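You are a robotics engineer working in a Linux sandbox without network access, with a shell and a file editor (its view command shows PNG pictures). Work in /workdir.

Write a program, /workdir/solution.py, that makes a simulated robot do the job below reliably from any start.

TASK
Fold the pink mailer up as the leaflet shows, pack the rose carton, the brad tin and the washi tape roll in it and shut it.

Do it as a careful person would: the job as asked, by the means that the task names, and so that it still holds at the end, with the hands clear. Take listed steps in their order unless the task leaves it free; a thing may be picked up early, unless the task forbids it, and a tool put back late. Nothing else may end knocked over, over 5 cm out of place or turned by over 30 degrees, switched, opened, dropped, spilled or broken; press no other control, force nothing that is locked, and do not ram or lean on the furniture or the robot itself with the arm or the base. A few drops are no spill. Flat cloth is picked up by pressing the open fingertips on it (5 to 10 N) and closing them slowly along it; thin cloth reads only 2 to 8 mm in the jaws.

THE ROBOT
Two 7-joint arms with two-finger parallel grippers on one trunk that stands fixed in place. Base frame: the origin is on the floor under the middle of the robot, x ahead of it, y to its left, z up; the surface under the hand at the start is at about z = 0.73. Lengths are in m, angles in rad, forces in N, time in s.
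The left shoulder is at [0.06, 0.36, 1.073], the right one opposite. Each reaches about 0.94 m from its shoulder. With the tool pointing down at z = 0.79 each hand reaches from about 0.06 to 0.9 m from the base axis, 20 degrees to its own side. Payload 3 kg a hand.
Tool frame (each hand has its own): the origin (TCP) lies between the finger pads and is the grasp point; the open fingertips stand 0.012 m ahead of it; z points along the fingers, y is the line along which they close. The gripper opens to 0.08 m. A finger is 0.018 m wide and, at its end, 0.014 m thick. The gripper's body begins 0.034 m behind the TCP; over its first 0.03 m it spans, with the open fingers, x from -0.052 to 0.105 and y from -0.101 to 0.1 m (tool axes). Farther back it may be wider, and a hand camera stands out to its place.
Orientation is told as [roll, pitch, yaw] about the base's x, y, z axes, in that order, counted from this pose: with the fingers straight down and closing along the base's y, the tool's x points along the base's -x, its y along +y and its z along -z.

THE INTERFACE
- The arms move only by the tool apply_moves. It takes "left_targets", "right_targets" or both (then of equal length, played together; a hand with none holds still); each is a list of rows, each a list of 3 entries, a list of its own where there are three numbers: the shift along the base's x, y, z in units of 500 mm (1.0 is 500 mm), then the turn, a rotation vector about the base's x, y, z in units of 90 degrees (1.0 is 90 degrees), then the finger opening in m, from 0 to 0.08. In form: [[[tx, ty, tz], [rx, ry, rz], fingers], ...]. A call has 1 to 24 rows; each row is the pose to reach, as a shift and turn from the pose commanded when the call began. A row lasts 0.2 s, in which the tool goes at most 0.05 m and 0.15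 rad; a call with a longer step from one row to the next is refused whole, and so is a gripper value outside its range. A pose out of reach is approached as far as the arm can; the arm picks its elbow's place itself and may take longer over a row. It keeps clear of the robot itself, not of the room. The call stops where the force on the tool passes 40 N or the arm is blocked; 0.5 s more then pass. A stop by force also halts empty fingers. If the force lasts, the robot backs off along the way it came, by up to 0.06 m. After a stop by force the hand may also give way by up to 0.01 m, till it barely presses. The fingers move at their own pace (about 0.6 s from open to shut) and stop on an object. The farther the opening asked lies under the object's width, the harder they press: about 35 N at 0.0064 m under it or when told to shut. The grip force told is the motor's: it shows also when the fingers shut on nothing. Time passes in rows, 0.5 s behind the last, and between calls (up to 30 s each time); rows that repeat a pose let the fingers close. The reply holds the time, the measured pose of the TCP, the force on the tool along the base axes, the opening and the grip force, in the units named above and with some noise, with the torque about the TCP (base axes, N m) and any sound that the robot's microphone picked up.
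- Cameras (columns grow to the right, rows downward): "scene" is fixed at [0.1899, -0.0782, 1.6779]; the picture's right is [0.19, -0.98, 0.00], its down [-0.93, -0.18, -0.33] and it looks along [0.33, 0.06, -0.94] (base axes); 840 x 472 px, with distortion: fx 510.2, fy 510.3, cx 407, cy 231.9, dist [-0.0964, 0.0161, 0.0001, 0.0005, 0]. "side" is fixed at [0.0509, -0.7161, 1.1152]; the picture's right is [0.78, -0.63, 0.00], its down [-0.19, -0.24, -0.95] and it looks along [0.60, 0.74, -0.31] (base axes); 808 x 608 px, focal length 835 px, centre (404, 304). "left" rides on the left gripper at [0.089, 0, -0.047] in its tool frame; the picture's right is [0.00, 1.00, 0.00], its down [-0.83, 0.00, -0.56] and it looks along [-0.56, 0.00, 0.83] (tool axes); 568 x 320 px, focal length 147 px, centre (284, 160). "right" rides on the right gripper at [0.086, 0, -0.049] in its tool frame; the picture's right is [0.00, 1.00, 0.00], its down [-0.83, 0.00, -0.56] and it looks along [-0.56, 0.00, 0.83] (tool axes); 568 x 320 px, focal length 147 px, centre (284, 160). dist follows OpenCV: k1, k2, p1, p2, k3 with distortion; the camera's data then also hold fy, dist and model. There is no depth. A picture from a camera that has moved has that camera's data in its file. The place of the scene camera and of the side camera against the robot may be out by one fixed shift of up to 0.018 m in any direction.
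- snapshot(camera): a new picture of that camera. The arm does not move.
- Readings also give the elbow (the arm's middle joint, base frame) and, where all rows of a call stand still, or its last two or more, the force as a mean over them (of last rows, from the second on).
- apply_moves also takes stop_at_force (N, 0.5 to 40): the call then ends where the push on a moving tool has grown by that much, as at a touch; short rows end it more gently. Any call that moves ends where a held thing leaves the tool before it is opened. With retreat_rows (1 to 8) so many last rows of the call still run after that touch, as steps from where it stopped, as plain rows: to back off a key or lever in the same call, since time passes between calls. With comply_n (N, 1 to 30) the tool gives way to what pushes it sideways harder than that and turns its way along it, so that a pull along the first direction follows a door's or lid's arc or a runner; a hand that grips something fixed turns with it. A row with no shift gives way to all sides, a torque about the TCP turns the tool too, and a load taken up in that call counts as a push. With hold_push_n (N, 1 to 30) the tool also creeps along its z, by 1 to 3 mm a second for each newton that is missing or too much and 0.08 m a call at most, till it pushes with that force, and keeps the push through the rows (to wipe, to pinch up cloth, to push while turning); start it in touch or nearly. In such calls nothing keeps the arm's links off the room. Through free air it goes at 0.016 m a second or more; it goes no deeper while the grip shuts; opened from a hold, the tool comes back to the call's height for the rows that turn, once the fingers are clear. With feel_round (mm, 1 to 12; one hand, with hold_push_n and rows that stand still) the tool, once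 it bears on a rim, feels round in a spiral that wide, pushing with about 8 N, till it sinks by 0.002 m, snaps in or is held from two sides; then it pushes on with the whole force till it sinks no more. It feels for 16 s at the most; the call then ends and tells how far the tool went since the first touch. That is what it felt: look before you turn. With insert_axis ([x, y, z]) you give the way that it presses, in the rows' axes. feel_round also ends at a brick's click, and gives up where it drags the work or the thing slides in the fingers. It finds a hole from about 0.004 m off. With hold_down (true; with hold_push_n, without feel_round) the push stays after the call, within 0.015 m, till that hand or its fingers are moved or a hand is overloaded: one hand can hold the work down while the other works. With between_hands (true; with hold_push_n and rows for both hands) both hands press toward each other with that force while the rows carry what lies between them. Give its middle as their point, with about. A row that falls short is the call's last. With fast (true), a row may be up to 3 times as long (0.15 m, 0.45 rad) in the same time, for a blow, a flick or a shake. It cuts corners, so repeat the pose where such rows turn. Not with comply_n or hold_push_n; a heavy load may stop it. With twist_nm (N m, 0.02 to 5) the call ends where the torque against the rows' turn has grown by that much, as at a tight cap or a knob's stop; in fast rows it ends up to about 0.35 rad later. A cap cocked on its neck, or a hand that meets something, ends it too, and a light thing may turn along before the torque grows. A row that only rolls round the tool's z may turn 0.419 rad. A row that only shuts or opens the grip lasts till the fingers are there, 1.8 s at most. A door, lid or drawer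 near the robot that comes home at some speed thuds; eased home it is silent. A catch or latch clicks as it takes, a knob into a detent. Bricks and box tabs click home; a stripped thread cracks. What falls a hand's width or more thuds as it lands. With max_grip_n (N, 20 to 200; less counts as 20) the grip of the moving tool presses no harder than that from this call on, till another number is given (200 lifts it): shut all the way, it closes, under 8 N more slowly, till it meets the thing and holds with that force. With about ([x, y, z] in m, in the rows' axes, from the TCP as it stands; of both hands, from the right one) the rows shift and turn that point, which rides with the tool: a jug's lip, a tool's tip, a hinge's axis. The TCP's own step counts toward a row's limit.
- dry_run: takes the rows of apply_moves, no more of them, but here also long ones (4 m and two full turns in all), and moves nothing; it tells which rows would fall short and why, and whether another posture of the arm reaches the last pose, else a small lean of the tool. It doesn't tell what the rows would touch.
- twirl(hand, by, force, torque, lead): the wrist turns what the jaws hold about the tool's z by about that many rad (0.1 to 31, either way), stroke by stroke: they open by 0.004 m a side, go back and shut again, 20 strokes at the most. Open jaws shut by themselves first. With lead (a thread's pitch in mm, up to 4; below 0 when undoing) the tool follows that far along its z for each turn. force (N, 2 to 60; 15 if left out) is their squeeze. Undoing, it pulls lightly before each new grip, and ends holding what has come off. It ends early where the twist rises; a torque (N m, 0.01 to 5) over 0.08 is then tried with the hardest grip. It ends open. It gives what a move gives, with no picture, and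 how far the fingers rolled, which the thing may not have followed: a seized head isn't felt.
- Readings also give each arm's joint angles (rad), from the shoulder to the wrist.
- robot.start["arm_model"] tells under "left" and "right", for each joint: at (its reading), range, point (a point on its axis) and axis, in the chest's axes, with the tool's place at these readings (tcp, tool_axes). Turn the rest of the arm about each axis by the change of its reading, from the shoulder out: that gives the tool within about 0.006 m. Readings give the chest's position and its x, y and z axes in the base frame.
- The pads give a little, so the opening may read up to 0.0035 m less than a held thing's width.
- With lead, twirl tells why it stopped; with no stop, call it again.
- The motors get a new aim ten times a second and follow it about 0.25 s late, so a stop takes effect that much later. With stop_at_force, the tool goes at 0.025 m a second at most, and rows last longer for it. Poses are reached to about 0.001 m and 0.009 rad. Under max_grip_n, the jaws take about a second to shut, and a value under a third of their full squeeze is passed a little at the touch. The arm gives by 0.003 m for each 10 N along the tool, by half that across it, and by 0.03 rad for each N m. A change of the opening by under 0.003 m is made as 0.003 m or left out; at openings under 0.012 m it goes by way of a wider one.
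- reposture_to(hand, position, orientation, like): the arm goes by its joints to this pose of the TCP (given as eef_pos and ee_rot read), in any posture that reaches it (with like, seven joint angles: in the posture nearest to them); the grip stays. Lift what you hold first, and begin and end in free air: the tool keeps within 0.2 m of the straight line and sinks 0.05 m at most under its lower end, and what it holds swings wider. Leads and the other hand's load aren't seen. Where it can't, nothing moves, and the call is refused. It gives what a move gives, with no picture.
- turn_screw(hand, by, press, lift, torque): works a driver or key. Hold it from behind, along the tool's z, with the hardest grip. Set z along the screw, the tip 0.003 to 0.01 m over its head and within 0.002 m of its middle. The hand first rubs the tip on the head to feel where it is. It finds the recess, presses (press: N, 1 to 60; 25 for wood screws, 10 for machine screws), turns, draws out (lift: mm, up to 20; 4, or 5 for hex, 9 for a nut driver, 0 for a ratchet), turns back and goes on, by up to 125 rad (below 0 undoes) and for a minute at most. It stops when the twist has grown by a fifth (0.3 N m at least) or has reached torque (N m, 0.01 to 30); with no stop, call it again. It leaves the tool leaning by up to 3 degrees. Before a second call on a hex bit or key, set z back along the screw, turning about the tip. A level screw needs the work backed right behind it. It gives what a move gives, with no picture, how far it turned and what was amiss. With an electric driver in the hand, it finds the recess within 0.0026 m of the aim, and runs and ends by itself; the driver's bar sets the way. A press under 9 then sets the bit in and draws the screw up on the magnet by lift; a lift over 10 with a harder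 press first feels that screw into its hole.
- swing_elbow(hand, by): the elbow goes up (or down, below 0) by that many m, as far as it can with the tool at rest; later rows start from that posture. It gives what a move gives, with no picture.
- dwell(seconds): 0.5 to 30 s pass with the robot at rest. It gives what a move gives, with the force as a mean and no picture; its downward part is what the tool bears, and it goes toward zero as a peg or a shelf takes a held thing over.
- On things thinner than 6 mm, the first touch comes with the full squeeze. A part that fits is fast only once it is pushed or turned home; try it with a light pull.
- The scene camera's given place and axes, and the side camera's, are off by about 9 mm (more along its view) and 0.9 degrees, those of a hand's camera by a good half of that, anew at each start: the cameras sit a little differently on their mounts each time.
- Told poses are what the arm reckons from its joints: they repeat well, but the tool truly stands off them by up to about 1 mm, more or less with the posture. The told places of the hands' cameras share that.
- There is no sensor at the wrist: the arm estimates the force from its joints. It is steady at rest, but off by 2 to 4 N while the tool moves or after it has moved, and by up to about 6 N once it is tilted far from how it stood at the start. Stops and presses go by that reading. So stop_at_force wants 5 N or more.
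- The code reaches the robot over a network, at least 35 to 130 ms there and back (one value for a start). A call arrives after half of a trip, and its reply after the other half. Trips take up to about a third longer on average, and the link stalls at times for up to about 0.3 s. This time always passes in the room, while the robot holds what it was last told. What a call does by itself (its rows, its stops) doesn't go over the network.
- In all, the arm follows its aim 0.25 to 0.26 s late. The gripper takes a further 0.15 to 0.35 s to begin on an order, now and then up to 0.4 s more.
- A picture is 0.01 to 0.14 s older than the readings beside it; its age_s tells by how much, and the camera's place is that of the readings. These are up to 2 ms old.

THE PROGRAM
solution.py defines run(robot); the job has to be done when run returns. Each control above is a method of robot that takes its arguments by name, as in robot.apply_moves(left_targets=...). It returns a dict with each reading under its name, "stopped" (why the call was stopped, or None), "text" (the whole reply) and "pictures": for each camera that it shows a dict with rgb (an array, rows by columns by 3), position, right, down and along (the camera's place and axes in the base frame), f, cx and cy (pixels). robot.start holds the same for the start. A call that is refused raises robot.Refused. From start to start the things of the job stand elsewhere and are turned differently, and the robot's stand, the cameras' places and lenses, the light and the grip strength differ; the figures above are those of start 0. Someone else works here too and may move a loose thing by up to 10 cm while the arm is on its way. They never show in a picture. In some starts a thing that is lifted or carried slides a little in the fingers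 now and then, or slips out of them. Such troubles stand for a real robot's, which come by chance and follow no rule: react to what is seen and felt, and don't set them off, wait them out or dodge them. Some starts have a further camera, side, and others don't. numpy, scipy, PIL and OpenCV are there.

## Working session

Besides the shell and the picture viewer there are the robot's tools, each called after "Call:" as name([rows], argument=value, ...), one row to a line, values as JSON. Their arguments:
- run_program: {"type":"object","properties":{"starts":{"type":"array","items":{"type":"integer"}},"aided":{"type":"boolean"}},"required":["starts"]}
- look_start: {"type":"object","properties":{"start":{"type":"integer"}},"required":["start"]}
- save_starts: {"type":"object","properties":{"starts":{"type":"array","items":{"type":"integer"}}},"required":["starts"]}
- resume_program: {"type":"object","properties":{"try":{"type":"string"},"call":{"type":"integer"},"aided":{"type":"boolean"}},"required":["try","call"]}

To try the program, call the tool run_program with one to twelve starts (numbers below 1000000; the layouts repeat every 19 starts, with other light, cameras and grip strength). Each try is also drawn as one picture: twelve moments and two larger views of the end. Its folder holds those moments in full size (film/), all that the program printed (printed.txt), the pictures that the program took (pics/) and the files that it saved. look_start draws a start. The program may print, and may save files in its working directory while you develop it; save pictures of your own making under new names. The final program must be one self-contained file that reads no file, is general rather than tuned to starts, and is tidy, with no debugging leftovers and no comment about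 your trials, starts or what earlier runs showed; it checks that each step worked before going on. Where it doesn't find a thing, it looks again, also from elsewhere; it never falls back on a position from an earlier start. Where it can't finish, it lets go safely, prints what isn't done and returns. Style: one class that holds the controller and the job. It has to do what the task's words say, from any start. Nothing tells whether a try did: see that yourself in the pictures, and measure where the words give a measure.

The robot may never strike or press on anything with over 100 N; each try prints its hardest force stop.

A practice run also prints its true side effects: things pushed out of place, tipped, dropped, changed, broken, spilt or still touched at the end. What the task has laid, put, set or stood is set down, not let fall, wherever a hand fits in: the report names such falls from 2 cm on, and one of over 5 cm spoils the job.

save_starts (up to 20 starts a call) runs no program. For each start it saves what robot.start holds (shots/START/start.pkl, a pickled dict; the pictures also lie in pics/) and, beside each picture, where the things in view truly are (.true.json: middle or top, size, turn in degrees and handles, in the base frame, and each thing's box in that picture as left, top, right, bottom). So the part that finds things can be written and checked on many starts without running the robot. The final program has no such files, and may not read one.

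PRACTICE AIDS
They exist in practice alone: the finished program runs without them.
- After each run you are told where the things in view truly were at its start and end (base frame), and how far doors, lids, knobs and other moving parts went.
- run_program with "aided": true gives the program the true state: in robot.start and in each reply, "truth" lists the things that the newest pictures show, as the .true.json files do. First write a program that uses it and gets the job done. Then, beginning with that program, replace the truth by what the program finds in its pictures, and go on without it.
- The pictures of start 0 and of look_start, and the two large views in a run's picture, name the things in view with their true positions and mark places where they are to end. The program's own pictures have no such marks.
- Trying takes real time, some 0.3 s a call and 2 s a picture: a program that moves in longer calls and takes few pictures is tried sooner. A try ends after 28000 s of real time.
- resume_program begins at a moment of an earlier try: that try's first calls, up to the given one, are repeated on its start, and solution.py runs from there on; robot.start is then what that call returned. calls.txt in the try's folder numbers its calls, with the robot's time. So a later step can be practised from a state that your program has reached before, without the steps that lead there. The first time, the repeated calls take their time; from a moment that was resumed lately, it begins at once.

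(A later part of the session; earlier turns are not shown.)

```bash
cd /workdir; cat src/1_geometry.py src/2_control.py
```

```text
"""Fold the pink mailer as its leaflet shows, pack three things in it and shut it.

Lengths are in mm and angles in degrees. The world frame is the robot's base frame with z = 0 on the table.
The box frame has its origin under the middle of the mailer's floor, X to its right and Y toward its lid.
A pose is a tuple of the TCP's place, the tool's axes and the opening of the jaws.
"""
import re

import cv2
import numpy as np
from scipy.spatial.transform import Rotation

TABLE_HEIGHT = 0.73
HANDS = ('left', 'right')
SIDES = {-1: 'left', 1: 'right'}
DOWN = np.diag([-1., 1., -1.])
FLIP_X, FLIP_Y = np.diag([-1., 1., 1.]), np.diag([1., -1., 1.])
interp = np.interp


def vec(*values):
    return np.array(values, float)


def sin(degrees):
    return np.sin(np.radians(degrees))


def cos(degrees):
    return np.cos(np.radians(degrees))


def about(axis, degrees):
    cross = np.array([[0, -axis[2], axis[1]], [axis[2], 0, -axis[0]], [-axis[1], axis[0], 0]])
    return np.eye(3) + sin(degrees) * cross + (1 - cos(degrees)) * cross @ cross


def rx(degrees):
    return about((1, 0, 0), degrees)


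def ry(degrees):
    return about((0, 1, 0), degrees)


def rz(degrees):
    return about((0, 0, 1), degrees)


def turn_between(start, end):
    """The rotation vector, in rad, from one orientation to another."""
    return Rotation.from_matrix(end @ start.T).as_rotvec()


def wrap(degrees, period=360):
    return (degrees + period / 2) % period - period / 2


def sweep(start, end, step):
    """Evenly spaced values after start, up to end."""
    return list(np.linspace(start, end, int(abs(end - start) / step) + 2)[1:])


def touching(point, axes, spot, opening):
    """The pose that puts a spot of the hand, given in the tool frame, on a point."""
    return vec(*point) - axes @ vec(*spot), axes, opening


def shifted(pose, x=0., y=0., z=0.):
    return pose[0] + vec(x, y, z), pose[1], pose[2]


def drawn_back(pose, distance):
    return pose[0] - distance * pose[1][:, 2], pose[1], pose[2]


def jaws(pose, *openings):
    """The same pose with each of these openings."""
    return [(pose[0], pose[1], opening) for opening in openings]


def cut_pattern():
    """Each panel of the flat blank: its parent, a point on its crease, the way it extends, and its outline."""
    def flip(outline, x, y=1):
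        return [(a * x, b * y) for a, b in outline]

    ear = [(80, 53.5), (125, 54), (125, 87.5), (102, 102.5), (80, 102.5)]
    wing = [(72, 108), (85, 112), (97, 120), (107, 132), (114, 150), (114, 182), (72, 198)]
    tuck = [(69, 204), (69, 232), (63, 245), (50, 250)]
    inner = [(143, 47.5), (194, 45.5), (194, 8), (197, 8)]
    panels = {
        'floor': (None, None, None, [(-83.2, -51.5), (83.2, -51.5), (83.2, 51.5), (-83.2, 51.5)]),
        'front': ('floor', (0, -51.5), (0, -1), [(-80, -51.5), (-80, -104), (80, -104), (80, -51.5)]),
        'back': ('floor', (0, 51.5), (0, 1), [(-80, 51.5), (-80, 104.4), (80, 104.4), (80, 51.5)]),
        'lid': ('back', (0, 104.4), (0, 1), [(-72, 104.4), (-72, 204), (72, 204), (72, 104.4)]),
        'tuck': ('lid', (0, 204), (0, 1), tuck + flip(tuck, -1)[::-1]),
    }
    for side, name in SIDES.items():
        for part, parent, crease, outline in (
                ('front ear', 'front', 80, flip(ear, 1, -1)),
                ('back ear', 'back', 80, ear),
                ('wing', 'lid', 72, wing),
                ('outer', 'floor', 83.2, [(83.2, -50), (136.2, -50), (136.2, 50), (83.2, 50)]),
                ('top', f'{name} outer', 136.2, [(136.2, -49), (143, -48), (143, 48), (136.2, 49)]),
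                ('inner', f'{name} top', 143, inner + flip(inner, 1, -1)[::-1])):
            panels[f'{name} {part}'] = (parent, (side * crease, 0), (side, 0), flip(outline, side))
    return panels


PANELS = cut_pattern()
CARD = 3.
SIDE_CHAIN = (53, 6.8, 51)
LID_CHAIN = (53, 99.6, 46)
THINGS = {'rose carton': (54, 40, 21), 'brad tin': (44, 44, 20), 'washi tape roll': (44, 44, 20)}


def panel_frames(folds):
    """For each panel, the rotation and shift that take it from the flat blank to these fold angles."""
    frames = {'floor': (np.eye(3), np.zeros(3))}
    for name, (parent, crease, way, _) in PANELS.items():
        if parent:
            turn, pivot = about((way[1], -way[0], 0), folds.get(name, 0)), vec(*crease, CARD / 2)
            axes, shift = frames[parent]
            frames[name] = (axes @ turn, shift + axes @ (pivot - turn @ pivot))
    return frames


def on_panel(name, folds, point):
    axes, shift = panel_frames(folds)[name]
    return axes @ vec(*point) + shift


def chain_end(lengths, angles, tilt=90, below=0., squeeze=0.):
    """Where a fingertip bears on the end of a chain of panels, as (outward, up) from the chain's first crease.

    The finger leans by tilt; its tip lies so far below the card's end and presses into it by squeeze."""
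    point, heading = vec(0, CARD / 2), 0
    for length, angle in zip(lengths, angles):
        heading += angle
        point = point + length * vec(cos(heading), sin(heading))
    along, finger = vec(cos(heading), sin(heading)), max(heading, 90 - tilt)
    return point + CARD / 2 * vec(along[1], -along[0]) - below * vec(cos(finger), sin(finger)) - squeeze * along


class MailerPacker:
    """Drives both arms, keeps track of the mailer in the cameras, and does the job step by step."""

    def __init__(self, robot):
        self.robot = robot
        self.reading = robot.start
        self.arms = robot.start['arm_model']
        self.chest = vec(*robot.start['chest position'])
        self.aim = {hand: self.measured(hand) for hand in HANDS}
        self.mounts = {camera: np.zeros(6) for camera in HANDS + ('scene',)}
        self.box = None
        self.folds = {name: 0. for name in PANELS if name != 'floor'}
        self.holder = None
        self.grip_box = None
        self.grip_angle = None
        self.pressing = None
        self.obstacles = None
        self.board = None
        self.pattern, self.rim = self.sample_pattern()

    # ------------------------------------------------------------------ arm control

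    def measured(self, hand):
        place = (vec(*self.reading[f'{hand}_eef_pos']) - vec(0, 0, TABLE_HEIGHT)) * 1000
        axes = Rotation.from_euler('xyz', self.reading[f'{hand}_ee_rot']).as_matrix() @ DOWN
        return place, axes, self.reading[f'{hand}_opening'] * 1000

    def force(self, hand):
        return vec(*self.reading[f'{hand}_ft_force'])

    def relax(self, *hands):
        """Note that these hands are now told to stay where they are."""
        for hand in hands:
            self.aim[hand] = self.measured(hand)[:2] + self.aim[hand][2:]

    def world(self, pose, side=1, box=None):
        """A pose in the box frame, mirrored for the box's left side, in the world frame."""
        x, y, yaw = self.box if box is None else box
        place, axes, opening = pose
        if side < 0:
            place, axes = FLIP_X @ place, FLIP_X @ axes @ FLIP_Y
        return vec(x, y, 0) + rz(yaw) @ place, rz(yaw) @ axes, opening

    def plan_rows(self, paths, step, turn_step):
        """Cut the hands' paths into rows that are short enough."""
        rows, last = [], {hand: self.aim[hand] for hand in paths}
        for poses in zip(*paths.values()):
            goal = dict(zip(paths, poses))
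            turns = {hand: turn_between(last[hand][1], goal[hand][1]) for hand in paths}
            count = max(int(max(np.linalg.norm(goal[hand][0] - last[hand][0]) / step,
                                np.degrees(np.linalg.norm(turns[hand])) / turn_step)) + 1 for hand in paths)
            for share in np.arange(1, count + 1) / count:
                rows.append({hand: (last[hand][0] + share * (goal[hand][0] - last[hand][0]),
                                    Rotation.from_rotvec(share * turns[hand]).as_matrix() @ last[hand][1],
                                    goal[hand][2]) for hand in paths})
            last = goal
        return rows

    def move(self, paths, step=45, turn_step=8, **options):
        """Take one or both hands through lists of world poses. Raises where an arm is stopped or falls short."""
        rows, resumed = self.plan_rows(paths, step, turn_step), 0
        while rows:
            batch = rows[:-(-len(rows) // -(-len(rows) // 24))]
            targets = {f'{hand}_targets': [
                [((row[hand][0] - self.aim[hand][0]) / 500).tolist(),
                 (turn_between(self.aim[hand][1], row[hand][1]) / (np.pi / 2)).tolist(),
                 float(np.clip(row[hand][2], 0, 80)) / 1000] for row in batch] for hand in batch[0]}
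            self.reading = self.robot.apply_moves(**targets, **options)
            self.aim.update(batch[-1])
            stopped = self.reading['stopped']
            if not stopped:
                rows = rows[len(batch):]
                if any(np.linalg.norm(self.measured(hand)[0] - self.aim[hand][0]) > 16 for hand in batch[0]):
                    raise RuntimeError('an arm fell short of its aim')
                continue
            wanted = dict(self.aim)
            self.relax(*HANDS)
            resumed += 1
            if 'left the tool' not in stopped or resumed > 8:
                raise RuntimeError(stopped)
            # Card that slides out from between the pads ends a call, and takes the push off both hands.
            row = re.search(r'row (\d+)', stopped)
            rest = rows[int(row.group(1)) - 1 if row else len(batch) - 1:]
            hands = [hand for hand in HANDS if hand != self.pressing]
            rows = self.plan_rows({hand: [r.get(hand, wanted[hand]) for r in rest] for hand in hands}, step, turn_step)

    def go(self, hand, poses, side=1, **options):
        """Take one hand through poses in the box frame."""
        self.move({hand: [self.world(pose, side) for pose in poses]}, **options)

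    def lift(self, hand, height, **options):
        self.move({hand: [shifted(self.aim[hand], z=height)]}, **options)

    def press_down(self, hand, newtons, reach, step=1.):
        """Lower a hand in small steps till it bears this force. Tells whether it does."""
        unloaded = self.force(hand)[2]
        for _ in range(int(reach / step)):
            self.lift(hand, -step)
            if self.force(hand)[2] - unloaded > newtons:
                return True
        return False

    def arm_at(self, hand, joints):
        """The TCP, the tool's axes, and a point and the axis of each joint, at these joint angles."""
        model = self.arms[hand]
        turn, shift, points, axes = np.eye(3), self.chest.copy(), [], []
        for point, axis, angle in zip(np.array(model['point']), np.array(model['axis']), joints - model['at']):
            axis = axis / np.linalg.norm(axis)
            points.append(turn @ point + shift)
            axes.append(turn @ axis)
            joint = about(axis, np.degrees(angle))
            shift, turn = shift + turn @ (point - joint @ point), turn @ joint
        tool = Rotation.from_matrix(np.transpose(model['tool_axes'])).as_matrix()
        return turn @ model['tcp'] + shift, turn @ tool, np.array(points), np.array(axes)

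    def elbow_swing(self, hand, joints):
        """How far the elbow is swung outward from above the line from shoulder to wrist."""
        points = self.arm_at(hand, joints)[2]
        line = (points[5] - points[0]) / np.linalg.norm(points[5] - points[0])
        up = vec(0, 0, 1) - line * line[2]
        out = np.cross(up, line) * (1 if hand == 'left' else -1)
        return np.degrees(np.arctan2((points[3] - points[0]) @ out, (points[3] - points[0]) @ up))

    def joints_for(self, hand, place, axes, swing):
        """Joint angles for a TCP pose in the base frame, with the elbow swung out, found from a plain posture."""
        joints = vec(.1, .4, 0, 2.2, 0, .6, 0)
        first_place, first_axes = self.arm_at(hand, joints)[:2]
        first_swing, turn = self.elbow_swing(hand, joints), turn_between(first_axes, axes)
        for share in np.arange(1, 9) / 8:
            goal_place = first_place + share * (place - first_place)
            goal_axes = Rotation.from_rotvec(share * turn).as_matrix() @ first_axes
            goal_swing = first_swing + min(1, 2 * share) * (swing - first_swing)
            for _ in range(25):
                tcp, tool, points, hinges = self.arm_at(hand, joints)
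                now = self.elbow_swing(hand, joints)
                error = np.r_[goal_place - tcp, .3 * turn_between(tool, goal_axes), .003 * (goal_swing - now)]
                if np.linalg.norm(error) < (3e-4 if share == 1 else 5e-3):
                    break
                slope = [30 * (self.elbow_swing(hand, joints + 1e-4 * unit) - now) for unit in np.eye(7)[:4]]
                jacobian = np.vstack([np.cross(hinges, tcp - points).T, .3 * hinges.T, slope + [0, 0, 0]])
                change = jacobian.T @ np.linalg.solve(jacobian @ jacobian.T + 1e-4 * np.eye(7), error)
                joints = joints + change * min(1, .3 / np.abs(change).max())
        middle = np.mean(self.arms[hand]['range'][6])
        joints[6] = middle + wrap(joints[6] - middle, 2 * np.pi)
        return joints

    def swing_to(self, hand, pose, swing=45):
        """Go through free air to a world pose, with the elbow out so that the forearms keep apart."""
        place = pose[0] / 1000 + vec(0, 0, TABLE_HEIGHT)
        try:
            self.reading = self.robot.reposture_to(
                hand=hand, position=place.tolist(),
                orientation=Rotation.from_matrix(pose[1] @ DOWN).as_euler('xyz').tolist(),
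                like=self.joints_for(hand, place, pose[1], swing).tolist())
        except self.robot.Refused as refusal:
            raise RuntimeError(str(refusal)) from None
        self.relax(hand)
        if self.reading['stopped']:
            self.relax(*HANDS)
            raise RuntimeError(self.reading['stopped'])
        self.move({hand: [pose]})
```

```bash
cd /workdir; cat src/3_vision.py
```

```text
    # ------------------------------------------------------------------ pictures

    def picture(self, camera):
        """A new picture, with its camera's place, colour maps, and a mask of what the hands leave in view."""
        shot = self.robot.snapshot(camera=camera)['pictures'][camera]
        rgb = cv2.GaussianBlur(shot['rgb'].astype(np.float32), (0, 0), .7)
        red, green, blue = np.log(rgb + 8).transpose(2, 0, 1)
        view = {
            'camera': camera, 'rgb': rgb, 'warm': red - green, 'cool': blue - green,
            'place': (vec(*shot['position']) - vec(0, 0, TABLE_HEIGHT)) * 1000,
            'axes': np.array([shot['right'], shot['down'], shot['along']], float),
            'focal': vec(shot['f'], shot.get('fy', shot['f'])), 'middle': vec(shot['cx'], shot['cy']) - .5,
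            'lens': shot.get('dist'), 'hands': {hand: self.measured(hand) for hand in HANDS},
        }
        pinkness = np.minimum(view['warm'], .75 * view['warm'] + 2.5 * view['cool'])
        view['pink'] = np.clip((pinkness + .02) / .16, 0, 1) * (view['cool'] < .1 + .5 * view['warm'])
        view['rosy'] = rgb @ np.float32([1, -2.5, 1.5])
        view['open'] = self.hand_mask(view)
        return view

    def camera_pose(self, view, mounts=None):
        correction = (mounts or self.mounts)[view['camera']]
        axes = Rotation.from_rotvec(correction[3:], degrees=True).as_matrix() @ view['axes']
        return view['place'] + correction[:3] @ view['axes'], axes

    def project(self, view, points, mounts=None):
        """The pixels of world points, and their depths."""
        place, axes = self.camera_pose(view, mounts)
        local = (points - place) @ axes.T
        flat = local[..., :2] / np.maximum(local[..., 2:], 1)
        if view['lens'] is not None:
            k1, k2, _, _, k3 = view['lens']
            square = np.minimum((flat ** 2).sum(-1, keepdims=True), 1.5)
            flat = flat * (1 + k1 * square + k2 * square ** 2 + k3 * square ** 3)
        return view['middle'] + view['focal'] * flat, local[..., 2]

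    @staticmethod
    def sample(image, pixels):
        pixels = np.clip(pixels, -1e4, 1e4).astype(np.float32)
        return cv2.remap(image, pixels[..., 0], pixels[..., 1], cv2.INTER_LINEAR)

    def hand_mask(self, view):
        mask = np.ones(view['pink'].shape, np.float32)
        for hand, (place, axes, opening) in view['hands'].items():
            blocks = [((-34, -105, -100), (34, 105, -31))]
            for sign in (-1, 1):
                blocks += [((-12, sign * (opening / 2 - 3), -12), (12, sign * (opening / 2 + 20), 15)),
                           ((-14, sign * (opening / 2 - 3), -34), (14, sign * (opening / 2 + 30), -8))]
            if hand != view['camera']:
                blocks += [((-58, -55, -330), (55, 55, -56)), ((30, -22, -92), (115, 22, -36))]
            for low, high in blocks:
                points = np.stack(np.meshgrid(*np.linspace(low, high, 5).T), -1).reshape(-1, 3)
                pixels, depth = self.project(view, points @ axes.T + place)
                if (depth > 15).sum() > 2:
                    cv2.fillConvexPoly(mask, cv2.convexHull(pixels[depth > 15].astype(np.int32)), 0)
        return mask

    def from_above(self, view, key, middle, size, cell, height=0.):
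        """One of a picture's maps on a level plane (rows along y, columns along x), and where it is seen."""
        xs, ys = (middle[i] + cell * np.arange(-int(size[i] / 2 / cell), int(size[i] / 2 / cell) + 1) for i in (0, 1))
        grid = np.dstack([*np.meshgrid(xs, ys), np.full((len(ys), len(xs)), height)])
        pixels, depth = self.project(view, grid)
        return self.sample(view[key], pixels), (self.sample(view['open'], pixels) > .99) & (depth > 20), grid

    def vantage(self, hand, middle, apart=60, height=200, turn=0):
        """A pose from which a hand's camera looks in at a place from that hand's side."""
        sign = 1 if hand == 'left' else -1
        heading = rz(sign * (90 + turn))
        place = vec(middle[0], middle[1] + sign * apart, height) + heading @ vec(50, 0, 0)
        return place, heading @ ry(13) @ rz(180) @ DOWN, 80

    # ------------------------------------------------------------------ the mailer's model in pictures

    @staticmethod
    def sample_pattern():
        """A map of the flat blank by panel number, and points along the panels' rims with their outward normals."""
        pattern, rim = np.zeros((600, 600), np.uint8), []
        for number, (_, _, _, outline) in enumerate(PANELS.values()):
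            corners = np.array(outline, float)
            cv2.fillPoly(pattern, [np.round(corners + 300).astype(np.int32)], number + 1)
            way = np.sign(cv2.contourArea(corners.astype(np.float32), True))
            for start, end in zip(corners, np.roll(corners, -1, 0)):
                length = np.linalg.norm(end - start)
                normal, count = way * vec(end[1] - start[1], start[0] - end[0]) / length, int(length / 5) + 1
                rim += [(number, *(start + (end - start) * (i + .5) / count), *normal) for i in range(count)]
        rim = np.array(rim)
        numbers = rim[:, 0].astype(int)
        beyond = np.round(rim[:, 1:3] + 1.4 * rim[:, 3:5] + 300).astype(int)
        names = list(PANELS)
        joined = [other > 0 and (PANELS[names[own]][0] == names[other - 1] or PANELS[names[other - 1]][0] == names[own])
                  for own, other in zip(numbers, pattern[beyond[:, 1], beyond[:, 0]])]
        return pattern, {'panel': numbers, 'point': np.c_[rim[:, 1:3], np.full(len(rim), CARD / 2)],
                         'normal': np.c_[rim[:, 3:5], np.zeros(len(rim))], 'crease': np.array(joined)}

    @staticmethod
    def placed_panels(box, folds):
        frames, heading = panel_frames(folds).values(), rz(box[2])
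        return (np.array([heading @ axes for axes, _ in frames]),
                np.array([heading @ shift for _, shift in frames]) + vec(box[0], box[1], 0))

    def silhouette(self, view, panels, shrink=1):
        numbers = self.rim['panel']
        points = np.einsum('nij,nj->ni', panels[0][numbers], self.rim['point']) + panels[1][numbers]
        pixels, depth = self.project(view, points)
        pixels = (np.clip((pixels + .5) / shrink - .5, -2000, 2000) * 8).astype(np.int32)
        mask = np.zeros([size // shrink for size in view['pink'].shape], np.uint8)
        for number in range(len(PANELS)):
            outline = pixels[(numbers == number) & (depth > 10)]
            if len(outline) > 2:
                cv2.fillPoly(mask, [outline], 1, shift=3)
        return mask

    def search_shape(self, views, loose, stray):
        """Bring the model's silhouette over the pink of the pictures, by trying shifts and fold angles."""
        votes = [cv2.resize((2 * view['pink'] - 1) * view['open'], None, fx=.5, fy=.5, interpolation=cv2.INTER_AREA)
                 for view in views]
        expected = dict(self.folds)

        def score(box, folds):
            panels = self.placed_panels(box, folds)
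            cover = sum(vote[self.silhouette(view, panels, 2) > 0].sum() for view, vote in zip(views, votes))
            return cover - sum(.6 * abs(folds[name] - expected[name]) for name in loose)

        best = score(self.box, self.folds)
        for size in [size for size in (32, 16, 8, 4, 2) if size <= stray] or [0]:
            for _ in range(8 if size else 0):
                trials = [self.box + sign * size * step for step in np.diag([1, 1, .4]) for sign in (-1, 1)]
                scores = [score(box, self.folds) for box in trials]
                if max(scores) <= best:
                    break
                best, self.box = max(scores), trials[int(np.argmax(scores))]
            for name in loose if size <= 8 else ():
                angles = self.folds[name] + vec(-7, -3, 3, 7)
                if size in (8, 0) or size == stray:
                    angles = np.r_[angles, np.arange(-60 if name == 'lid' else 0, 116, 8)]
                for angle in angles:
                    trial = score(self.box, {**self.folds, name: angle})
                    if trial > best:
                        best, self.folds[name] = trial, angle

    def visible_rim(self, view, panels):
        """The rim points at which a picture should change from pink to something else."""
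        numbers, eye = self.rim['panel'], self.camera_pose(view)[0]
        eyes = np.einsum('nji,nj->ni', panels[0], eye - panels[1])
        sight = eyes[numbers] - self.rim['point']
        sight /= np.linalg.norm(sight, axis=1, keepdims=True)
        facing = np.sign(sight[:, 2:]) * vec(0, 0, 1)
        toward = (sight * self.rim['normal']).sum(1, keepdims=True)
        round_fold = self.rim['normal'] * np.abs(sight[:, 2:]) - facing * toward
        round_fold /= np.linalg.norm(round_fold, axis=1, keepdims=True) + 1e-9
        local = self.rim['point'] + CARD / 2 * np.where(self.rim['crease'][:, None], round_fold, facing)

        def placed(points):
            return np.einsum('nij,nj->ni', panels[0][numbers], points) + panels[1][numbers]

        points = placed(local)
        pixels, depth = self.project(view, points)
        tangent = self.project(view, placed(local + np.cross(vec(0, 0, 1), self.rim['normal'])))[0] - pixels
        outward = self.project(view, placed(local + self.rim['normal']))[0] - pixels
        normal = tangent[:, ::-1] * (1, -1) / (np.linalg.norm(tangent, axis=1, keepdims=True) + 1e-9)
        normal *= np.sign((normal * outward).sum(1, keepdims=True))
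        seen = (depth > 25) & (np.abs(sight[:, 2]) > .12)
        for offset in (-4, 4):
            seen &= self.sample(view['open'], (pixels + offset * normal)[None])[0] > .99
        for number, (axes, shift, own_eye) in enumerate(zip(*panels, eyes)):
            ray = (points - shift) @ axes - own_eye
            share = (CARD / 2 - own_eye[2]) / np.where(np.abs(ray[:, 2]) < 1e-6, 1e-6, ray[:, 2])
            cells = np.clip(own_eye[:2] + share[:, None] * ray[:, :2] + 300.5, 0, 599).astype(int)
            seen &= ~((numbers != number) & (share > 0) & ((1 - share) * depth > 2.5)
                      & (self.pattern[cells[:, 1], cells[:, 0]] == number + 1))
        mask = self.silhouette(view, panels)
        outline = self.sample(mask, (pixels + 3 * normal)[None])[0] == 0
        cut_face = ~self.rim['crease'] & (toward[:, 0] * CARD * view['focal'][0] > 1.2 * depth)
        keep = np.flatnonzero(seen & (outline | cut_face))
        return {'index': keep, 'local': local[keep], 'pixel': pixels[keep], 'normal': normal[keep],
                'weight': np.where(outline[keep], 1, .4)}

    def match_rim(self, view, panels, reach):
        """The visible rim points, each with the nearby place where the pink of the picture ends."""
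        rim = self.visible_rim(view, panels)
        if not len(rim['index']):
            return None
        steps = np.arange(-reach - 2, reach + 2.1, .5)
        lines = rim['pixel'][:, None] + steps[:, None] * rim['normal'][:, None]
        along = rim['normal'][:, None, ::-1] * (1, -1)
        pink, rosy = (np.mean([self.sample(view[key], lines + i * along) for i in (-1, 0, 1)], 0)
                      for key in ('pink', 'rosy'))
        drop = pink[:, :-8] - np.minimum(pink[:, 8:], pink[:, 6:-2])
        slope = rosy[:, 2:-6] - rosy[:, 6:-2]
        merit = np.clip(drop - .3, 0, .5) * np.clip(slope, 0, None) * np.exp(-.5 * (steps[4:-4] / reach) ** 2)
        best, each = np.clip(merit.argmax(1), 1, merit.shape[1] - 2), np.arange(len(merit))
        before, peak, after = (slope[each, best + i] for i in (-1, 0, 1))
        fine = np.clip((after - before) / np.maximum(2 * (2 * peak - before - after), 1e-3), -1.5, 1.5)
        rim['found'] = rim['pixel'] + (steps[4:-4][best] + .5 * fine)[:, None] * rim['normal']
        rim['matched'] = merit[each, best] > .5
        return rim

    def fit_model(self, views, slack, cameras=(), reaches=(8, 5, 3, 2, 2)):
        """Fit the mailer's place, the folds named in slack and these cameras' mounts to the edges in pictures.

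        Tells what share of the model's outline was found."""
        names = list(slack)

        def unpack(values):
            mounts = dict(zip(cameras, values[3 + len(names):].reshape(-1, 6)))
            return values[:3], {**self.folds, **dict(zip(names, values[3:]))}, {**self.mounts, **mounts}

        def misses(values):
            box, folds, mounts = unpack(values)
            axes, shifts = self.placed_panels(box, folds)
            parts = []
            for view, rim in matches:
                numbers = self.rim['panel'][rim['index']]
                points = np.einsum('nij,nj->ni', axes[numbers], rim['local']) + shifts[numbers]
                parts.append(((self.project(view, points, mounts)[0] - rim['found']) * rim['normal']).sum(1))
            return np.concatenate(parts)

        values = np.concatenate([self.box, [self.folds[name] for name in names], *(self.mounts[c] for c in cameras)])
        prior = np.r_[values[:3 + len(names)], np.zeros(6 * len(cameras))]
        spread = np.r_[5, 5, 3, list(slack.values()), [6, 6, 6, .7, .7, .7] * len(cameras)]
        for reach in reaches:
            panels = self.placed_panels(self.box, self.folds)
            matches = [(view, rim) for view in views for rim in [self.match_rim(view, panels, reach)] if rim]
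            if not matches:
                return 0.
            weight, matched = (np.concatenate([rim[key] for _, rim in matches]) for key in ('weight', 'matched'))
            miss = misses(values)
            jacobian = np.array([(misses(values + .05 * unit) - miss) / .05 for unit in np.eye(len(values))]).T
            change = np.zeros(len(values))
            for cut in reach * vec(1.5, 1, .8, .7):
                trust = .5 * weight * matched * np.clip(1 - ((miss + jacobian @ change) / cut) ** 2, 0, 1) ** 2
                change = -np.linalg.solve((jacobian.T * trust) @ jacobian + np.diag(spread ** -2.),
                                          (jacobian.T * trust) @ miss + (values - prior) / spread ** 2)
            values = values + change
            self.box, self.folds, self.mounts = unpack(values)
        return np.average(matched & (np.abs(miss + jacobian @ change) < 1.2), weights=weight)

    def look(self, *loose, stray=8):
        """Measure the mailer with both hands' cameras. The folds named may be far from what is expected."""
        views = [self.picture(hand) for hand in HANDS]
        before = self.box.copy(), dict(self.folds)
        for reach in (stray, 32):
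            self.box, self.folds = before[0].copy(), dict(before[1])
            self.search_shape(views, loose, reach)
            if self.fit_model(views, self.slack(loose)) > .5:
                return
        self.box, self.folds = before
        raise RuntimeError('the mailer is not seen as expected')

    def slack(self, loose):
        """How far each fold may be off: little while it is still flat or is locked in the box."""
        locked = [name for side, hand in SIDES.items() if self.latched(side) for name in self.folds
                  if name in ('front', 'back') or name.startswith(hand) and 'wing' not in name]
        return {name: 10 if name in loose else 1 if name in locked or abs(angle) < 3 else 4
                for name, angle in self.folds.items()}

    def latched(self, side):
        outer, top, inner = (self.folds[f'{SIDES[side]} {part}'] for part in ('outer', 'top', 'inner'))
        return abs(outer - 90) < 8 and top + inner > 160

    # ------------------------------------------------------------------ finding the blank and the free table

    def footprint(self, yaw, cell):
        half = int(290 / cell)
        mask = np.zeros((2 * half + 1, 2 * half + 1), np.float32)
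        for _, _, _, outline in PANELS.values():
            corners = np.array(outline) @ rz(yaw)[:2, :2].T / cell + half
            cv2.fillPoly(mask, [np.round(corners).astype(np.int32)], 1)
        return mask

    def match_blank(self, views):
        """The place of the flat blank in these pictures, or None."""
        layers = [self.from_above(view, 'pink', (550, -50), (900, 1400), 8, CARD) for view in views]
        pink, grid = np.max([layer * seen for layer, seen, _ in layers], 0), layers[0][2]
        best, box = .55, None
        for yaw in range(-270, 90, 5):
            shape = self.footprint(yaw, 8)
            kernel = (2 * shape - cv2.dilate(shape, np.ones((7, 7)))) / shape.sum()
            _, score, _, (column, row) = cv2.minMaxLoc(cv2.filter2D(pink, -1, kernel, borderType=cv2.BORDER_CONSTANT))
            if score > best:
                best, box = score, vec(*grid[row, column, :2], yaw)
        return box

    def find_blank(self):
        """Find the flat blank, and learn from pictures of it how the hands' cameras truly sit."""
        for middle in ((470, -130), (430, -250), (500, 0), (470, -130)):
            for hand in HANDS:
                self.swing_to(hand, self.vantage(hand, middle, 170, 300), 40)
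            views = [self.picture(camera) for camera in HANDS + ('scene',)]
            self.box = self.match_blank(views)
            if self.box is None:
                continue
            middle = self.world((vec(0, 45, 0), DOWN, 0))[0]
            middle[0] = np.clip(middle[0], 450, 540)
            for turn in (65, 0, -65):
                self.move({hand: [self.vantage(hand, middle, 130, 220, turn)] for hand in HANDS})
                views += [self.picture(hand) for hand in HANDS]
            self.mounts = {camera: np.zeros(6) for camera in self.mounts}
            self.search_shape(views[3:], (), 16)
            if self.fit_model(views, {}, tuple(self.mounts), (12, 8, 8, 5, 3, 2, 2)) > .75:
                self.map_table(views)
                return
        raise RuntimeError('the flat mailer was not found')

    def map_table(self, views):
        """Mark what is not bare table, by the vote of several pictures, and find the board with the things on it."""
        against, total, green = 0, 0, 0
        for view in views:
            warm, seen, grid = self.from_above(view, 'warm', (550, -100), (800, 1500), 5)
            cool, light = (self.from_above(view, key, (550, -100), (800, 1500), 5)[0] for key in ('cool', 'rgb'))
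            local = np.clip((grid - vec(*self.box[:2], 0)) @ rz(self.box[2]) + 300, 0, 599).astype(int)
            blank, around = (cv2.dilate(self.pattern, np.ones((size, size)))[local[..., 1], local[..., 0]] > 0
                             for size in (25, 70))
            table, light = around & ~blank & seen, light.sum(2)
            if table.sum() < 100:
                continue
            warm, cool = warm - np.median(warm[table]), cool - np.median(cool[table])
            other = (np.hypot(warm, cool) > .16) | (light < .35 * np.median(light[table]))
            against, total, green = against + (other & seen & ~blank), total + seen, green + (seen & (warm < -.2))
        self.obstacles = cv2.medianBlur((against > .55 * total).astype(np.uint8), 3), grid
        count, _, stats, middles = cv2.connectedComponentsWithStats((green > .5 * total).astype(np.uint8))
        if count > 1:
            self.board = grid[0, 0, :2] + 5 * middles[1 + stats[1:, cv2.CC_STAT_AREA].argmax()]

    def free_spot(self, wish, near, far, left, right):
        """The place nearest to the wish that has so much bare table before, behind, left and right of it."""
        blocked, grid = self.obstacles
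        kernel = np.ones(((left + right) // 5 + 1, (near + far) // 5 + 1), np.float32)
        crowding = cv2.filter2D(blocked.astype(np.float32), -1, kernel, anchor=(near // 5, right // 5))
        offset = grid[..., :2] - wish
        cost = 4 * crowding + np.hypot(2 * offset[..., 0], offset[..., 1])
        cost[np.abs(grid[..., 1] - self.box[1]) > 300] = np.inf
        return grid[np.unravel_index(cost.argmin(), cost.shape)][:2]
```

```bash
cd /workdir; cat src/4_things.py src/5_fold.py
```

```text
    # ------------------------------------------------------------------ finding the three things

    def spot_things(self, view, middle, size, floor, names=tuple(THINGS)):
        """The places and headings of those of the things that a picture shows standing at this height."""
        cell, half = 1.5, 25
        rgb, seen, grid = self.from_above(view, 'rgb', middle, (size, size), cell, floor + 20.5)
        colour = np.log(rgb + 8)
        warm, cool, light = colour[..., 0] - colour[..., 1], colour[..., 2] - colour[..., 1], colour.mean(2)
        slopes = [cv2.Sobel(cv2.GaussianBlur(colour, (0, 0), .7), -1, *order) / 8 for order in ((1, 0), (0, 1))]
        inside = cv2.erode(seen.astype(np.uint8), np.ones((5, 5)))
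        x, y = np.meshgrid(*[cell * np.arange(-half, half + 1)] * 2)
        radius, bearing = np.hypot(x, y), np.degrees(np.arctan2(y, x))

        def edges(heading):
            strength = np.linalg.norm(slopes[0] * cos(heading) + slopes[1] * sin(heading), axis=2)
            return inside * strength / (strength + .08)

        def mean_under(image, shape):
            return cv2.filter2D(image.astype(np.float32), -1, (shape / shape.sum()).astype(np.float32),
                                borderType=cv2.BORDER_CONSTANT)

        def line(distance):
            return np.exp(-.5 * distance ** 2)

        ring = np.mean([mean_under(edges(heading), line(radius - 22) * (np.abs(wrap(bearing - heading, 180)) < 11.25))
                        for heading in np.arange(0, 180, 22.5)], 0)
        purple = seen & (cool > .12) & (cool > .7 * warm) & (warm > -.05)
        plain = seen & (np.abs(warm) < .17) & (cool < .12) & (cool > -.3)
        bright = plain * np.clip((light - np.median(light[seen])) / .3 + .8, 0, 1)
        scores = {'washi tape roll': [(0, ring * mean_under(purple, line(radius - 19.5)))],
                  'brad tin': [(0, ring * mean_under(plain, radius < 19))], 'rose carton': []}
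        for yaw in range(0, 180, 5):
            along, across = np.abs(x * cos(yaw) + y * sin(yaw)), np.abs(y * cos(yaw) - x * sin(yaw))
            outline = (mean_under(edges(yaw), line(along - 27) * (across < 19))
                       + mean_under(edges(yaw + 90), line(across - 20) * (along < 26))) / 2
            border = (along < 25) & (across < 18) & ((along > 21) | (across > 14))
            scores['rose carton'].append((yaw, outline * mean_under(bright, border)))
        found, free = {}, np.ones(seen.shape)
        for name in ('washi tape roll', 'rose carton', 'brad tin'):
            yaw, score = max(scores[name], key=lambda pair: (pair[1] * free).max())
            score = score * free
            if score.max() > .25:
                place = grid[np.unravel_index(score.argmax(), score.shape)]
                distance = np.linalg.norm(grid - place, axis=2)
                peak = np.clip(score - .85 * score.max(), 0, None) * (distance < 4)
                found[name] = vec(*np.tensordot(peak, grid[..., :2], 2) / peak.sum(), yaw)
                free = free * (distance > 34)
        return {name: place for name, place in found.items() if name in names}

    # ------------------------------------------------------------------ moves that several steps share

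    def stand_back(self, hand, height=200):
        """Take a free hand up and out to where its camera sees the whole mailer."""
        if self.aim[hand][0][2] < 160:
            self.lift(hand, 165 - self.aim[hand][0][2])
        self.swing_to(hand, self.vantage(hand, self.box, height=height), 40)

    def pin_down(self, hand, pose, newtons, side=1):
        """Set the fingertips down at a pose and press."""
        self.go(hand, [shifted(pose, z=40), shifted(pose, z=12)], side, step=30)
        self.go(hand, [shifted(pose, z=-newtons / 10)], side, step=4)
        if not self.press_down(hand, newtons * .75, 10):
            raise RuntimeError('the fingertips found nothing to press on')

    def let_up(self, hand):
        self.pressing = None
        self.relax(hand)
        self.lift(hand, 12, step=4)

    def pinch(self, hand, pose, side=1):
        """Close the jaws on card in steps, and make sure that it is between them."""
        self.go(hand, jaws(pose, *np.arange(pose[2] - 13, 5, -13), 0, 0, 0), side)
        if not 1.5 < self.measured(hand)[2] < 6:
            raise RuntimeError('the jaws did not close on the card')

    @staticmethod
    def front_grip(angle, opening=0):
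        """The grip near the front wall's end that leaves the box's right side free."""
        return on_panel('front', {'front': angle}, (-55, -94.5, CARD / 2)), rx(90 - angle) @ ry(-28) @ DOWN, opening

    def move_holder(self, poses, **options):
        self.move({SIDES[-self.holder]: [self.world(pose, self.holder, self.grip_box) for pose in poses]}, **options)

    def lean_front(self, angle):
        self.move_holder([self.front_grip(a) for a in sweep(self.grip_angle, angle, 4)])
        self.folds['front'] = self.grip_angle = angle

    def hold_front(self, side):
        """Take the front wall with the hand that does not work on this side."""
        hand = SIDES[-side]
        if self.holder == side and self.measured(hand)[2] > 1.5:
            return
        if self.holder:
            self.stand_back(self.release_front())
        above = drawn_back(self.front_grip(self.folds['front'], 40), 70)
        self.swing_to(hand, self.world(shifted(above, z=20), side), 55)
        self.look('front')
        grip = self.front_grip(self.folds['front'], 40)
        self.go(hand, [drawn_back(grip, 70), grip], side, step=25)
        self.pinch(hand, grip, side)
        self.holder, self.grip_box, self.grip_angle = side, self.box.copy(), self.folds['front']

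    def release_front(self):
        """Let go of the front wall where it will rest, and tell which hand is free now."""
        if not any(self.latched(side) for side in SIDES):
            self.lean_front(74)
        grip = self.front_grip(self.grip_angle, 30)
        self.move_holder([grip] * 3 + [shifted(grip, y=-15, z=55), (vec(-130, -60, 190), DOWN, 30)], step=30)
        hand, self.holder = SIDES[-self.holder], None
        return hand

    def carry(self, spot, yaw=-90):
        """Slide the mailer by its front wall to a spot, the free hand keeping it in view."""
        start, held, worker = self.box.copy(), self.grip_box.copy(), SIDES[self.holder]
        way = vec(*spot, yaw) - start
        if np.abs(way).max() > 4:
            paths = {hand: [] for hand in HANDS}
            for share in sweep(0, 1, 1 / max(np.hypot(*way[:2]) / 25, abs(way[2]) / 5)):
                self.box = start + share * way
                self.grip_box = self.box + rz(share * way[2]) @ (held - start)
                paths[SIDES[-self.holder]].append(self.world(self.front_grip(self.grip_angle), self.holder, self.grip_box))
                paths[worker].append(self.vantage(worker, self.box))
            self.move(paths)
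        self.look()

    def present(self, side, angle, room):
        """Hold the mailer, its front wall at this angle, where a hand has so much room beside this side."""
        self.hold_front(side)
        self.lean_front(angle)
        other = 215 if self.folds[f'{SIDES[-side]} outer'] < 30 else 200
        left, right = (other, room) if side > 0 else (room, other)
        self.carry(self.free_spot((495, -60), 75, 165, left, right))

    # ------------------------------------------------------------------ folding

    def blank_spot(self):
        return vec(*self.free_spot((475, -60), 95, 225, 180, 375), -180)

    def blank_in_place(self):
        return np.all(np.abs(self.box - self.blank_spot()) < (10, 8, 5))

    def turn_blank(self):
        """Press both fingertips on the floor panel and slide the blank round, till its lid lies to the right."""
        self.box[2] = -180 - wrap(-180 - self.box[2])
        goal = self.blank_spot()
        turning = self.free_spot(goal[:2], 80, 285, 255, 265) if abs(goal[2] - self.box[2]) > 15 else goal[:2]
        self.swing_to('left', self.vantage('left', (goal[0], max(goal[1], turning[1], self.box[1])), 150), 40)
        axes = rz(90 - (goal[2] - self.box[2]) / 2) @ DOWN
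        self.swing_to('right', (vec(*self.box[:2], 150), axes, 80), 40)
        self.look()
        start = self.box.copy()
        self.move({'right': [(vec(*start[:2], 150), axes, 80)]})
        self.pin_down('right', (vec(0, 0, CARD + 12), rz(-start[2]) @ axes, 80), 10)
        height, stops = self.aim['right'][0][2], [vec(*turning, start[2]), vec(*turning, goal[2]), goal]
        self.move({'right': [(vec(x, y, height), rz(yaw - start[2]) @ axes, 80) for x, y, yaw in stops]},
                  step=15, turn_step=5)
        self.box = goal
        self.let_up('right')
        for hand in HANDS:
            self.stand_back(hand)
        self.look(stray=32)

    def raise_front(self):
        """Lift the front wall's edge by friction, get a finger behind it and bend it well past upright."""
        def by_edge(out, up):
            return touching((45, -51.5 - out, up), rx(-1) @ rz(180) @ DOWN, (0, -29, 12), 30)

        def by_face(out, up, tilt=0):
            return touching((35, -51.5 - out, up), rx(tilt) @ rz(90) @ DOWN, (-9, 0, 12), 30)

        def pushing(angle):
            tilt = interp(angle, (25, 60, 90, 140), (0, 15, 22, 22))
            return by_face(*chain_end([52.5], [angle], tilt, interp(angle, (15, 65, 140), (9, 10, 7))), tilt)

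        def hold():
            return touching((-15, 29, CARD), rx(-17) @ rz(-90) @ DOWN, (8, 0, 11.5), 80)

        self.swing_to('left', self.world(by_edge(90, 130)), 35)
        self.swing_to('right', self.world(shifted(hold(), y=30, z=120)))
        self.look('front')
        self.pin_down('right', hold(), 18)
        if self.folds['front'] < 12:
            self.go('left', [by_edge(70, 120), by_edge(60, 20)])
            self.go('left', [by_edge(60, -.2)], step=4)
            arc = [by_edge(*chain_end([50], [angle], 0)) for angle in sweep(0, 52, 3)]
            self.go('left', [by_edge(50, -.2)], step=2)
            self.go('left', arc + [by_edge(48, 47), by_edge(70, 50)])
        self.go('left', [by_face(75, 50), by_face(62, 20)])
        self.go('left', [by_face(58, 5), pushing(15)], step=4)
        self.go('left', [pushing(angle) for angle in sweep(15, 143, 4) + sweep(143, 60, 8)] + [by_face(50, 130)])
        self.let_up('right')
        self.folds['front'] = 71
        for hand in HANDS:
            self.stand_back(hand)
        self.look('front')

    def raise_back(self):
        """Prop the lid up from its far end, then take it by a wing and bend the back wall well past upright."""
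        def by_edge(out, up):
            return touching((20, 51.5 + out, up), DOWN, (0, -14, 12), 0)

        def by_face(out, up, tilt=0):
            return touching((20, 51.5 + out, up), rx(-tilt) @ rz(-90) @ DOWN, (-9, 0, 12), 20)

        def propping(angle):
            lid, tilt = interp(angle, (0, 10, 20, 40, 70), (6, 16, 25, 38, 54)), interp(angle, (0, 12), (0, 28))
            return by_face(*chain_end(LID_CHAIN, (angle, lid, lid / 4), tilt, interp(angle, (0, 20), (14, 16)),
                                      interp(angle, (0, 10, 25), (2, 1, 0))), tilt)

        def by_wing(back, lid, opening=0):
            axes, shift = panel_frames({'back': back, 'lid': lid})['lid']
            return axes @ vec(-98, 170, CARD / 2) + shift, axes @ rz(35) @ rx(90) @ rz(180), opening

        def watch_lid():
            self.move({'right': [self.vantage('right', self.world((vec(0, 130, 0), DOWN, 0))[0], height=230)]})
            self.look('back', 'lid')

        hold = touching((25, -27, CARD), rx(17) @ rz(90) @ DOWN, (8, 0, 11.5), 80)
        self.swing_to('right', self.world(by_edge(205, 170)))
        self.swing_to('left', self.world(shifted(hold, y=-30, z=130)))
        self.look()
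        self.pin_down('left', hold, 18)
        if on_panel('tuck', self.folds, (0, 250, 0))[2] < 9:
            self.go('right', [by_edge(206, 70), by_edge(206, 15)])
            self.go('right', [by_edge(206, -.2)], step=4)
            self.go('right', [by_edge(196.5, -.2)], step=2)
            self.go('right', [by_edge(*chain_end(LID_CHAIN, (a, 1.15 * a, .35 * a), 0, 0, interp(a, (10, 22), (2, 5))))
                              for a in sweep(0, 12, 1) + sweep(12, 22, 2)])
            self.go('right', [by_edge(190, 140), by_edge(215, 150)], step=20)
            self.folds['lid'] = 8
            watch_lid()
            if on_panel('tuck', self.folds, (0, 250, 0))[2] < 9:
                raise RuntimeError('the end of the lid did not come up')
        if self.folds['back'] < 20:
            self.go('right', [by_face(215, 150), by_face(207, 25)])
            self.go('right', [by_face(205, 2), by_face(196.5, 2)], step=4)
            self.go('right', [propping(angle) for angle in sweep(0, 12, 1) + sweep(12, 65, 2)])
            self.go('right', [by_face(40, 182, 28), by_face(110, 190, 28)], step=30)
            self.folds.update(back=36, lid=32)
            watch_lid()
        back, lid = self.folds['back'], self.folds['lid']
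        if back + lid < 35:
            raise RuntimeError('the lid did not stay up')
        self.swing_to('right', self.world(shifted(drawn_back(by_wing(back, lid + 8, 80), 90), z=20)))
        self.go('right', [drawn_back(by_wing(back, lid + 5, 80), 50), by_wing(back, lid + 3, 80)], step=20)
        self.pinch('right', by_wing(back, lid + 3, 80))
        bend = [by_wing(a, interp(a, (back, max(back + 1, 70), 90, 155), (lid + 3, min(lid, 10), -5, -72)))
                for a in sweep(back, 155, 4)]
        self.go('right', bend + [by_wing(a, interp(a, (72, 155), (-22, -72))) for a in sweep(155, 72, 5)])
        self.go('right', jaws(by_wing(72, -22), 70, 70, 70) + [drawn_back(by_wing(72, -22, 70), 90)])
        self.let_up('left')
        self.folds.update(back=70, lid=-27)
        self.lift('right', 50)
        for hand in HANDS:
            self.stand_back(hand)
        self.look('back', 'lid')

    def fold_ears(self, side):
        """Sweep this side's two ears in, well past square."""
        def bearing(axes, normal, half, reach):
            facing = np.clip(4 * normal @ axes, -1, 1)
            return 9 * facing[0], half + reach * facing[1], 12

        def at_back(angle, gap=0):
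            wall = interp(angle, (0, 20, 60, 90, 135), (self.folds['back'], 80, 80, 72, 64))
            frame, shift = panel_frames({'back': wall, 'right back ear': angle})['right back ear']
            spot = vec(interp(angle, (0, 60, 135), (116, 113, 110)), interp(angle, (60, 135), (77.5, 81.5)), -gap)
            opening = interp(angle, (15, 45, 90), (60, 36, 24))
            axes = (ry(interp(angle, (45, 110), (0, 15))) @ rz(interp(angle, (15, 75, 135), (0, -75, -85)))
                    @ ry(interp(angle, (0, 30, 75, 100), (30, 28, 12, 10))) @ rz(180) @ DOWN)
            return touching(frame @ spot + shift, axes, bearing(axes, frame[:, 2], -opening / 2 - 7, 7), opening)

        def at_front(angle, gap=0):
            frame, shift = panel_frames({'front': 88, 'right front ear': angle})['right front ear']
            axes = ry(interp(angle, (90, 135), (15, 18))) @ rz(100) @ DOWN
            return touching(frame @ vec(113, -77.5, -gap) + shift, axes, bearing(axes, frame[:, 2], 0, 14), 0)

        hand = SIDES[side]
        self.present(side, 88, 290)
        self.swing_to(hand, self.world(shifted(at_back(0, 14), x=50, z=100), side), 40)
        self.go(hand, [shifted(at_back(0, 14), x=50, z=21), at_back(0, 14), at_back(0)], side, step=15)
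        self.go(hand, [at_back(angle) for angle in sweep(0, 143, 5) + sweep(143, 75, 8)], side)
        self.go(hand, [shifted(at_back(75, 6), z=70), shifted(at_front(0, 8), z=70), at_front(0, 8)], side, step=25)
        self.go(hand, [at_front(angle) for angle in sweep(0, 143, 5) + sweep(143, 60, 8)], side)
        self.folds.update({f'{hand} front ear': 72, f'{hand} back ear': 70, 'back': 65})
        self.stand_back(hand)
        self.look(f'{hand} front ear', f'{hand} back ear')

    def raise_side(self, side):
        """Tip the mailer a little, slip a slanting pad under this side and push its outer wall upright."""
        def ramp(x, z):
            return touching((x, -20, z), ry(42) @ rz(90) @ DOWN, (0, -40, 12), 80)

        def pushing(angle):
            out, up = chain_end(SIDE_CHAIN, (angle, interp(angle, (7, 35), (8, 22)), 0), 42, interp(angle, (20, 50), (10, 16)))
            return ramp(83.2 + out, up)

        hand = SIDES[side]
        self.present(side, 75, 285 if side < 0 else 345)
        self.swing_to(hand, self.world(ramp(215, 110), side), 35)
        grip, pivot = self.front_grip(75), vec(-83.2, 0, 0)
        self.move_holder([(pivot + ry(-7) @ (grip[0] - pivot), ry(-7) @ grip[1], 0)], turn_step=1.7)
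        self.go(hand, [ramp(212, 40)], side, step=30)
        self.go(hand, [ramp(208, 18), ramp(185, 18)], side, step=8)
        self.move_holder([grip, shifted(grip, z=-4)], step=3, turn_step=1.7)
        self.go(hand, [pushing(angle) for angle in sweep(7, 91, 4) + [80, 65, 50, 40]], side)
        self.go(hand, [shifted(pushing(40), x=50), shifted(pushing(40), x=105, z=10)], side)
        self.move_holder([grip])
        self.folds[f'{hand} outer'] = 44
        self.stand_back(hand)
        self.look(f'{hand} outer', f'{hand} top')

    def square_walls(self, side):
        """Press the fingertips on the corners of the far ears and draw both walls upright by them."""
        def corner(angle):
            return 51.5 + 51 * cos(angle) - 22 * sin(angle), CARD / 2 + 51 * sin(angle) + 22 * cos(angle)

        def drawing(share, down):
            start = np.array([corner(self.folds[name]) for name in ('front', 'back')])
            front, back = (corner(self.folds[name] + share * (90 - self.folds[name])) for name in ('front', 'back'))
            point = interp(share, (0, .45), (-85, -76.5)), (back[0] - front[0]) / 2, (front[1] + back[1]) / 2 - down
            return touching(point, ry(-20) @ DOWN, (0, 0, 12), min(80, 80 + front[0] + back[0] - start[:, 0].sum()))

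        hand = SIDES[-side]
        self.swing_to(hand, self.world(drawing(0, -80), side))
        self.look(stray=0)
        self.pin_down(hand, drawing(0, 0), 11, side)
        down = self.world(drawing(0, 0), side)[0][2] - self.aim[hand][0][2]
        self.go(hand, [drawing(share, down) for share in sweep(0, 1.08, .095)], side)
        self.aim[hand] = self.aim[hand][:2] + self.measured(hand)[2:]
        self.move({hand: [self.aim[hand]] * 6}, hold_push_n=14, hold_down=True)
        self.pressing = hand
        self.folds.update({'front': 89, 'back': 86})
        self.folds.update({name: 90 for name in self.folds if 'ear' in name})

    def roll_side_in(self, side):
        """Roll this side's inner wall over the ears, between the two fingers, till its tab sits in the floor."""
        def straddling(x, z, tilt, opening, reach=0):
            return touching((x, -15, z), ry(tilt) @ rz(90) @ DOWN, (0, opening / 2 + reach, 12), opening)

        def lifting(angle, gap=0):
            bend, tilt = interp(angle, (25, 45, 80, 90), (10, 14, 50, 82)), interp(angle, (25, 60), (22, 36))
            out, up = chain_end(SIDE_CHAIN, (angle, .75 * bend, .25 * bend), tilt, 10)
            return straddling(83.2 + out + gap, up, tilt, interp(angle, (25, 60), (20, 52)), 14)

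        def tucking(heading):
            clearing = np.degrees(np.arccos(np.clip(
                (54 * cos(270 - heading) + 1.5 * sin(270 - heading) - 51.6) / 6.8, -1, 1)))
            top = min(interp(heading, (180, 228), (66, 98)), clearing)
            out, up = chain_end((53, 6.8, 39), (90, top, heading - 90 - top))
            tilt = interp(heading, (180, 215, 248), (36, 18, 0))
            return straddling(83.2 + out, up, tilt, (1.5 - out) / cos(tilt))

        hand, first = SIDES[side], not self.latched(-side)
        self.present(side, 75 if first else 88, 285 if side < 0 else 345)
        self.swing_to(hand, self.world(shifted(lifting(30, 20), z=60), side), 35)
        self.move_holder([shifted(self.front_grip(self.grip_angle), z=-4)], step=3)
        self.go(hand, [lifting(30, 20)] + [lifting(angle) for angle in [30] + sweep(30, 90, 4.5)], side)
        self.go(hand, [tucking(heading) for heading in (176, 178, 180, 180)], side, step=10)
        if first:
            self.folds.update({f'{hand} outer': 93, f'{hand} top': 67, f'{hand} inner': 20,
                               f'{hand} front ear': 106, f'{hand} back ear': 106})
            self.release_front()
            self.square_walls(side)
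        self.go(hand, [tucking(heading) for heading in sweep(180, 248, 4) + sweep(248, 270, 2) + [270] * 2], side)
        self.press_down(hand, 16, 10, step=2.5)
        self.relax(hand)
        self.move({hand: jaws(self.aim[hand], 15, 15, 15)})
        self.press_down(hand, 18, 22, step=2)
        self.relax(hand)
        self.move({hand: jaws(shifted(self.aim[hand], z=2), 22, 30)})
        self.lift(hand, 60, step=20)
        if first:
            self.let_up(SIDES[-side])
            self.stand_back(SIDES[-side])
        else:
            self.move_holder([self.front_grip(self.grip_angle)])
        self.folds.update({name: 90 for name in self.folds if name.startswith(hand) and 'wing' not in name})
        self.folds.update({'front': 89, 'back': 88, 'lid': -31})
        self.stand_back(hand)
        self.look(f'{hand} outer', f'{hand} top', f'{hand} inner')
```

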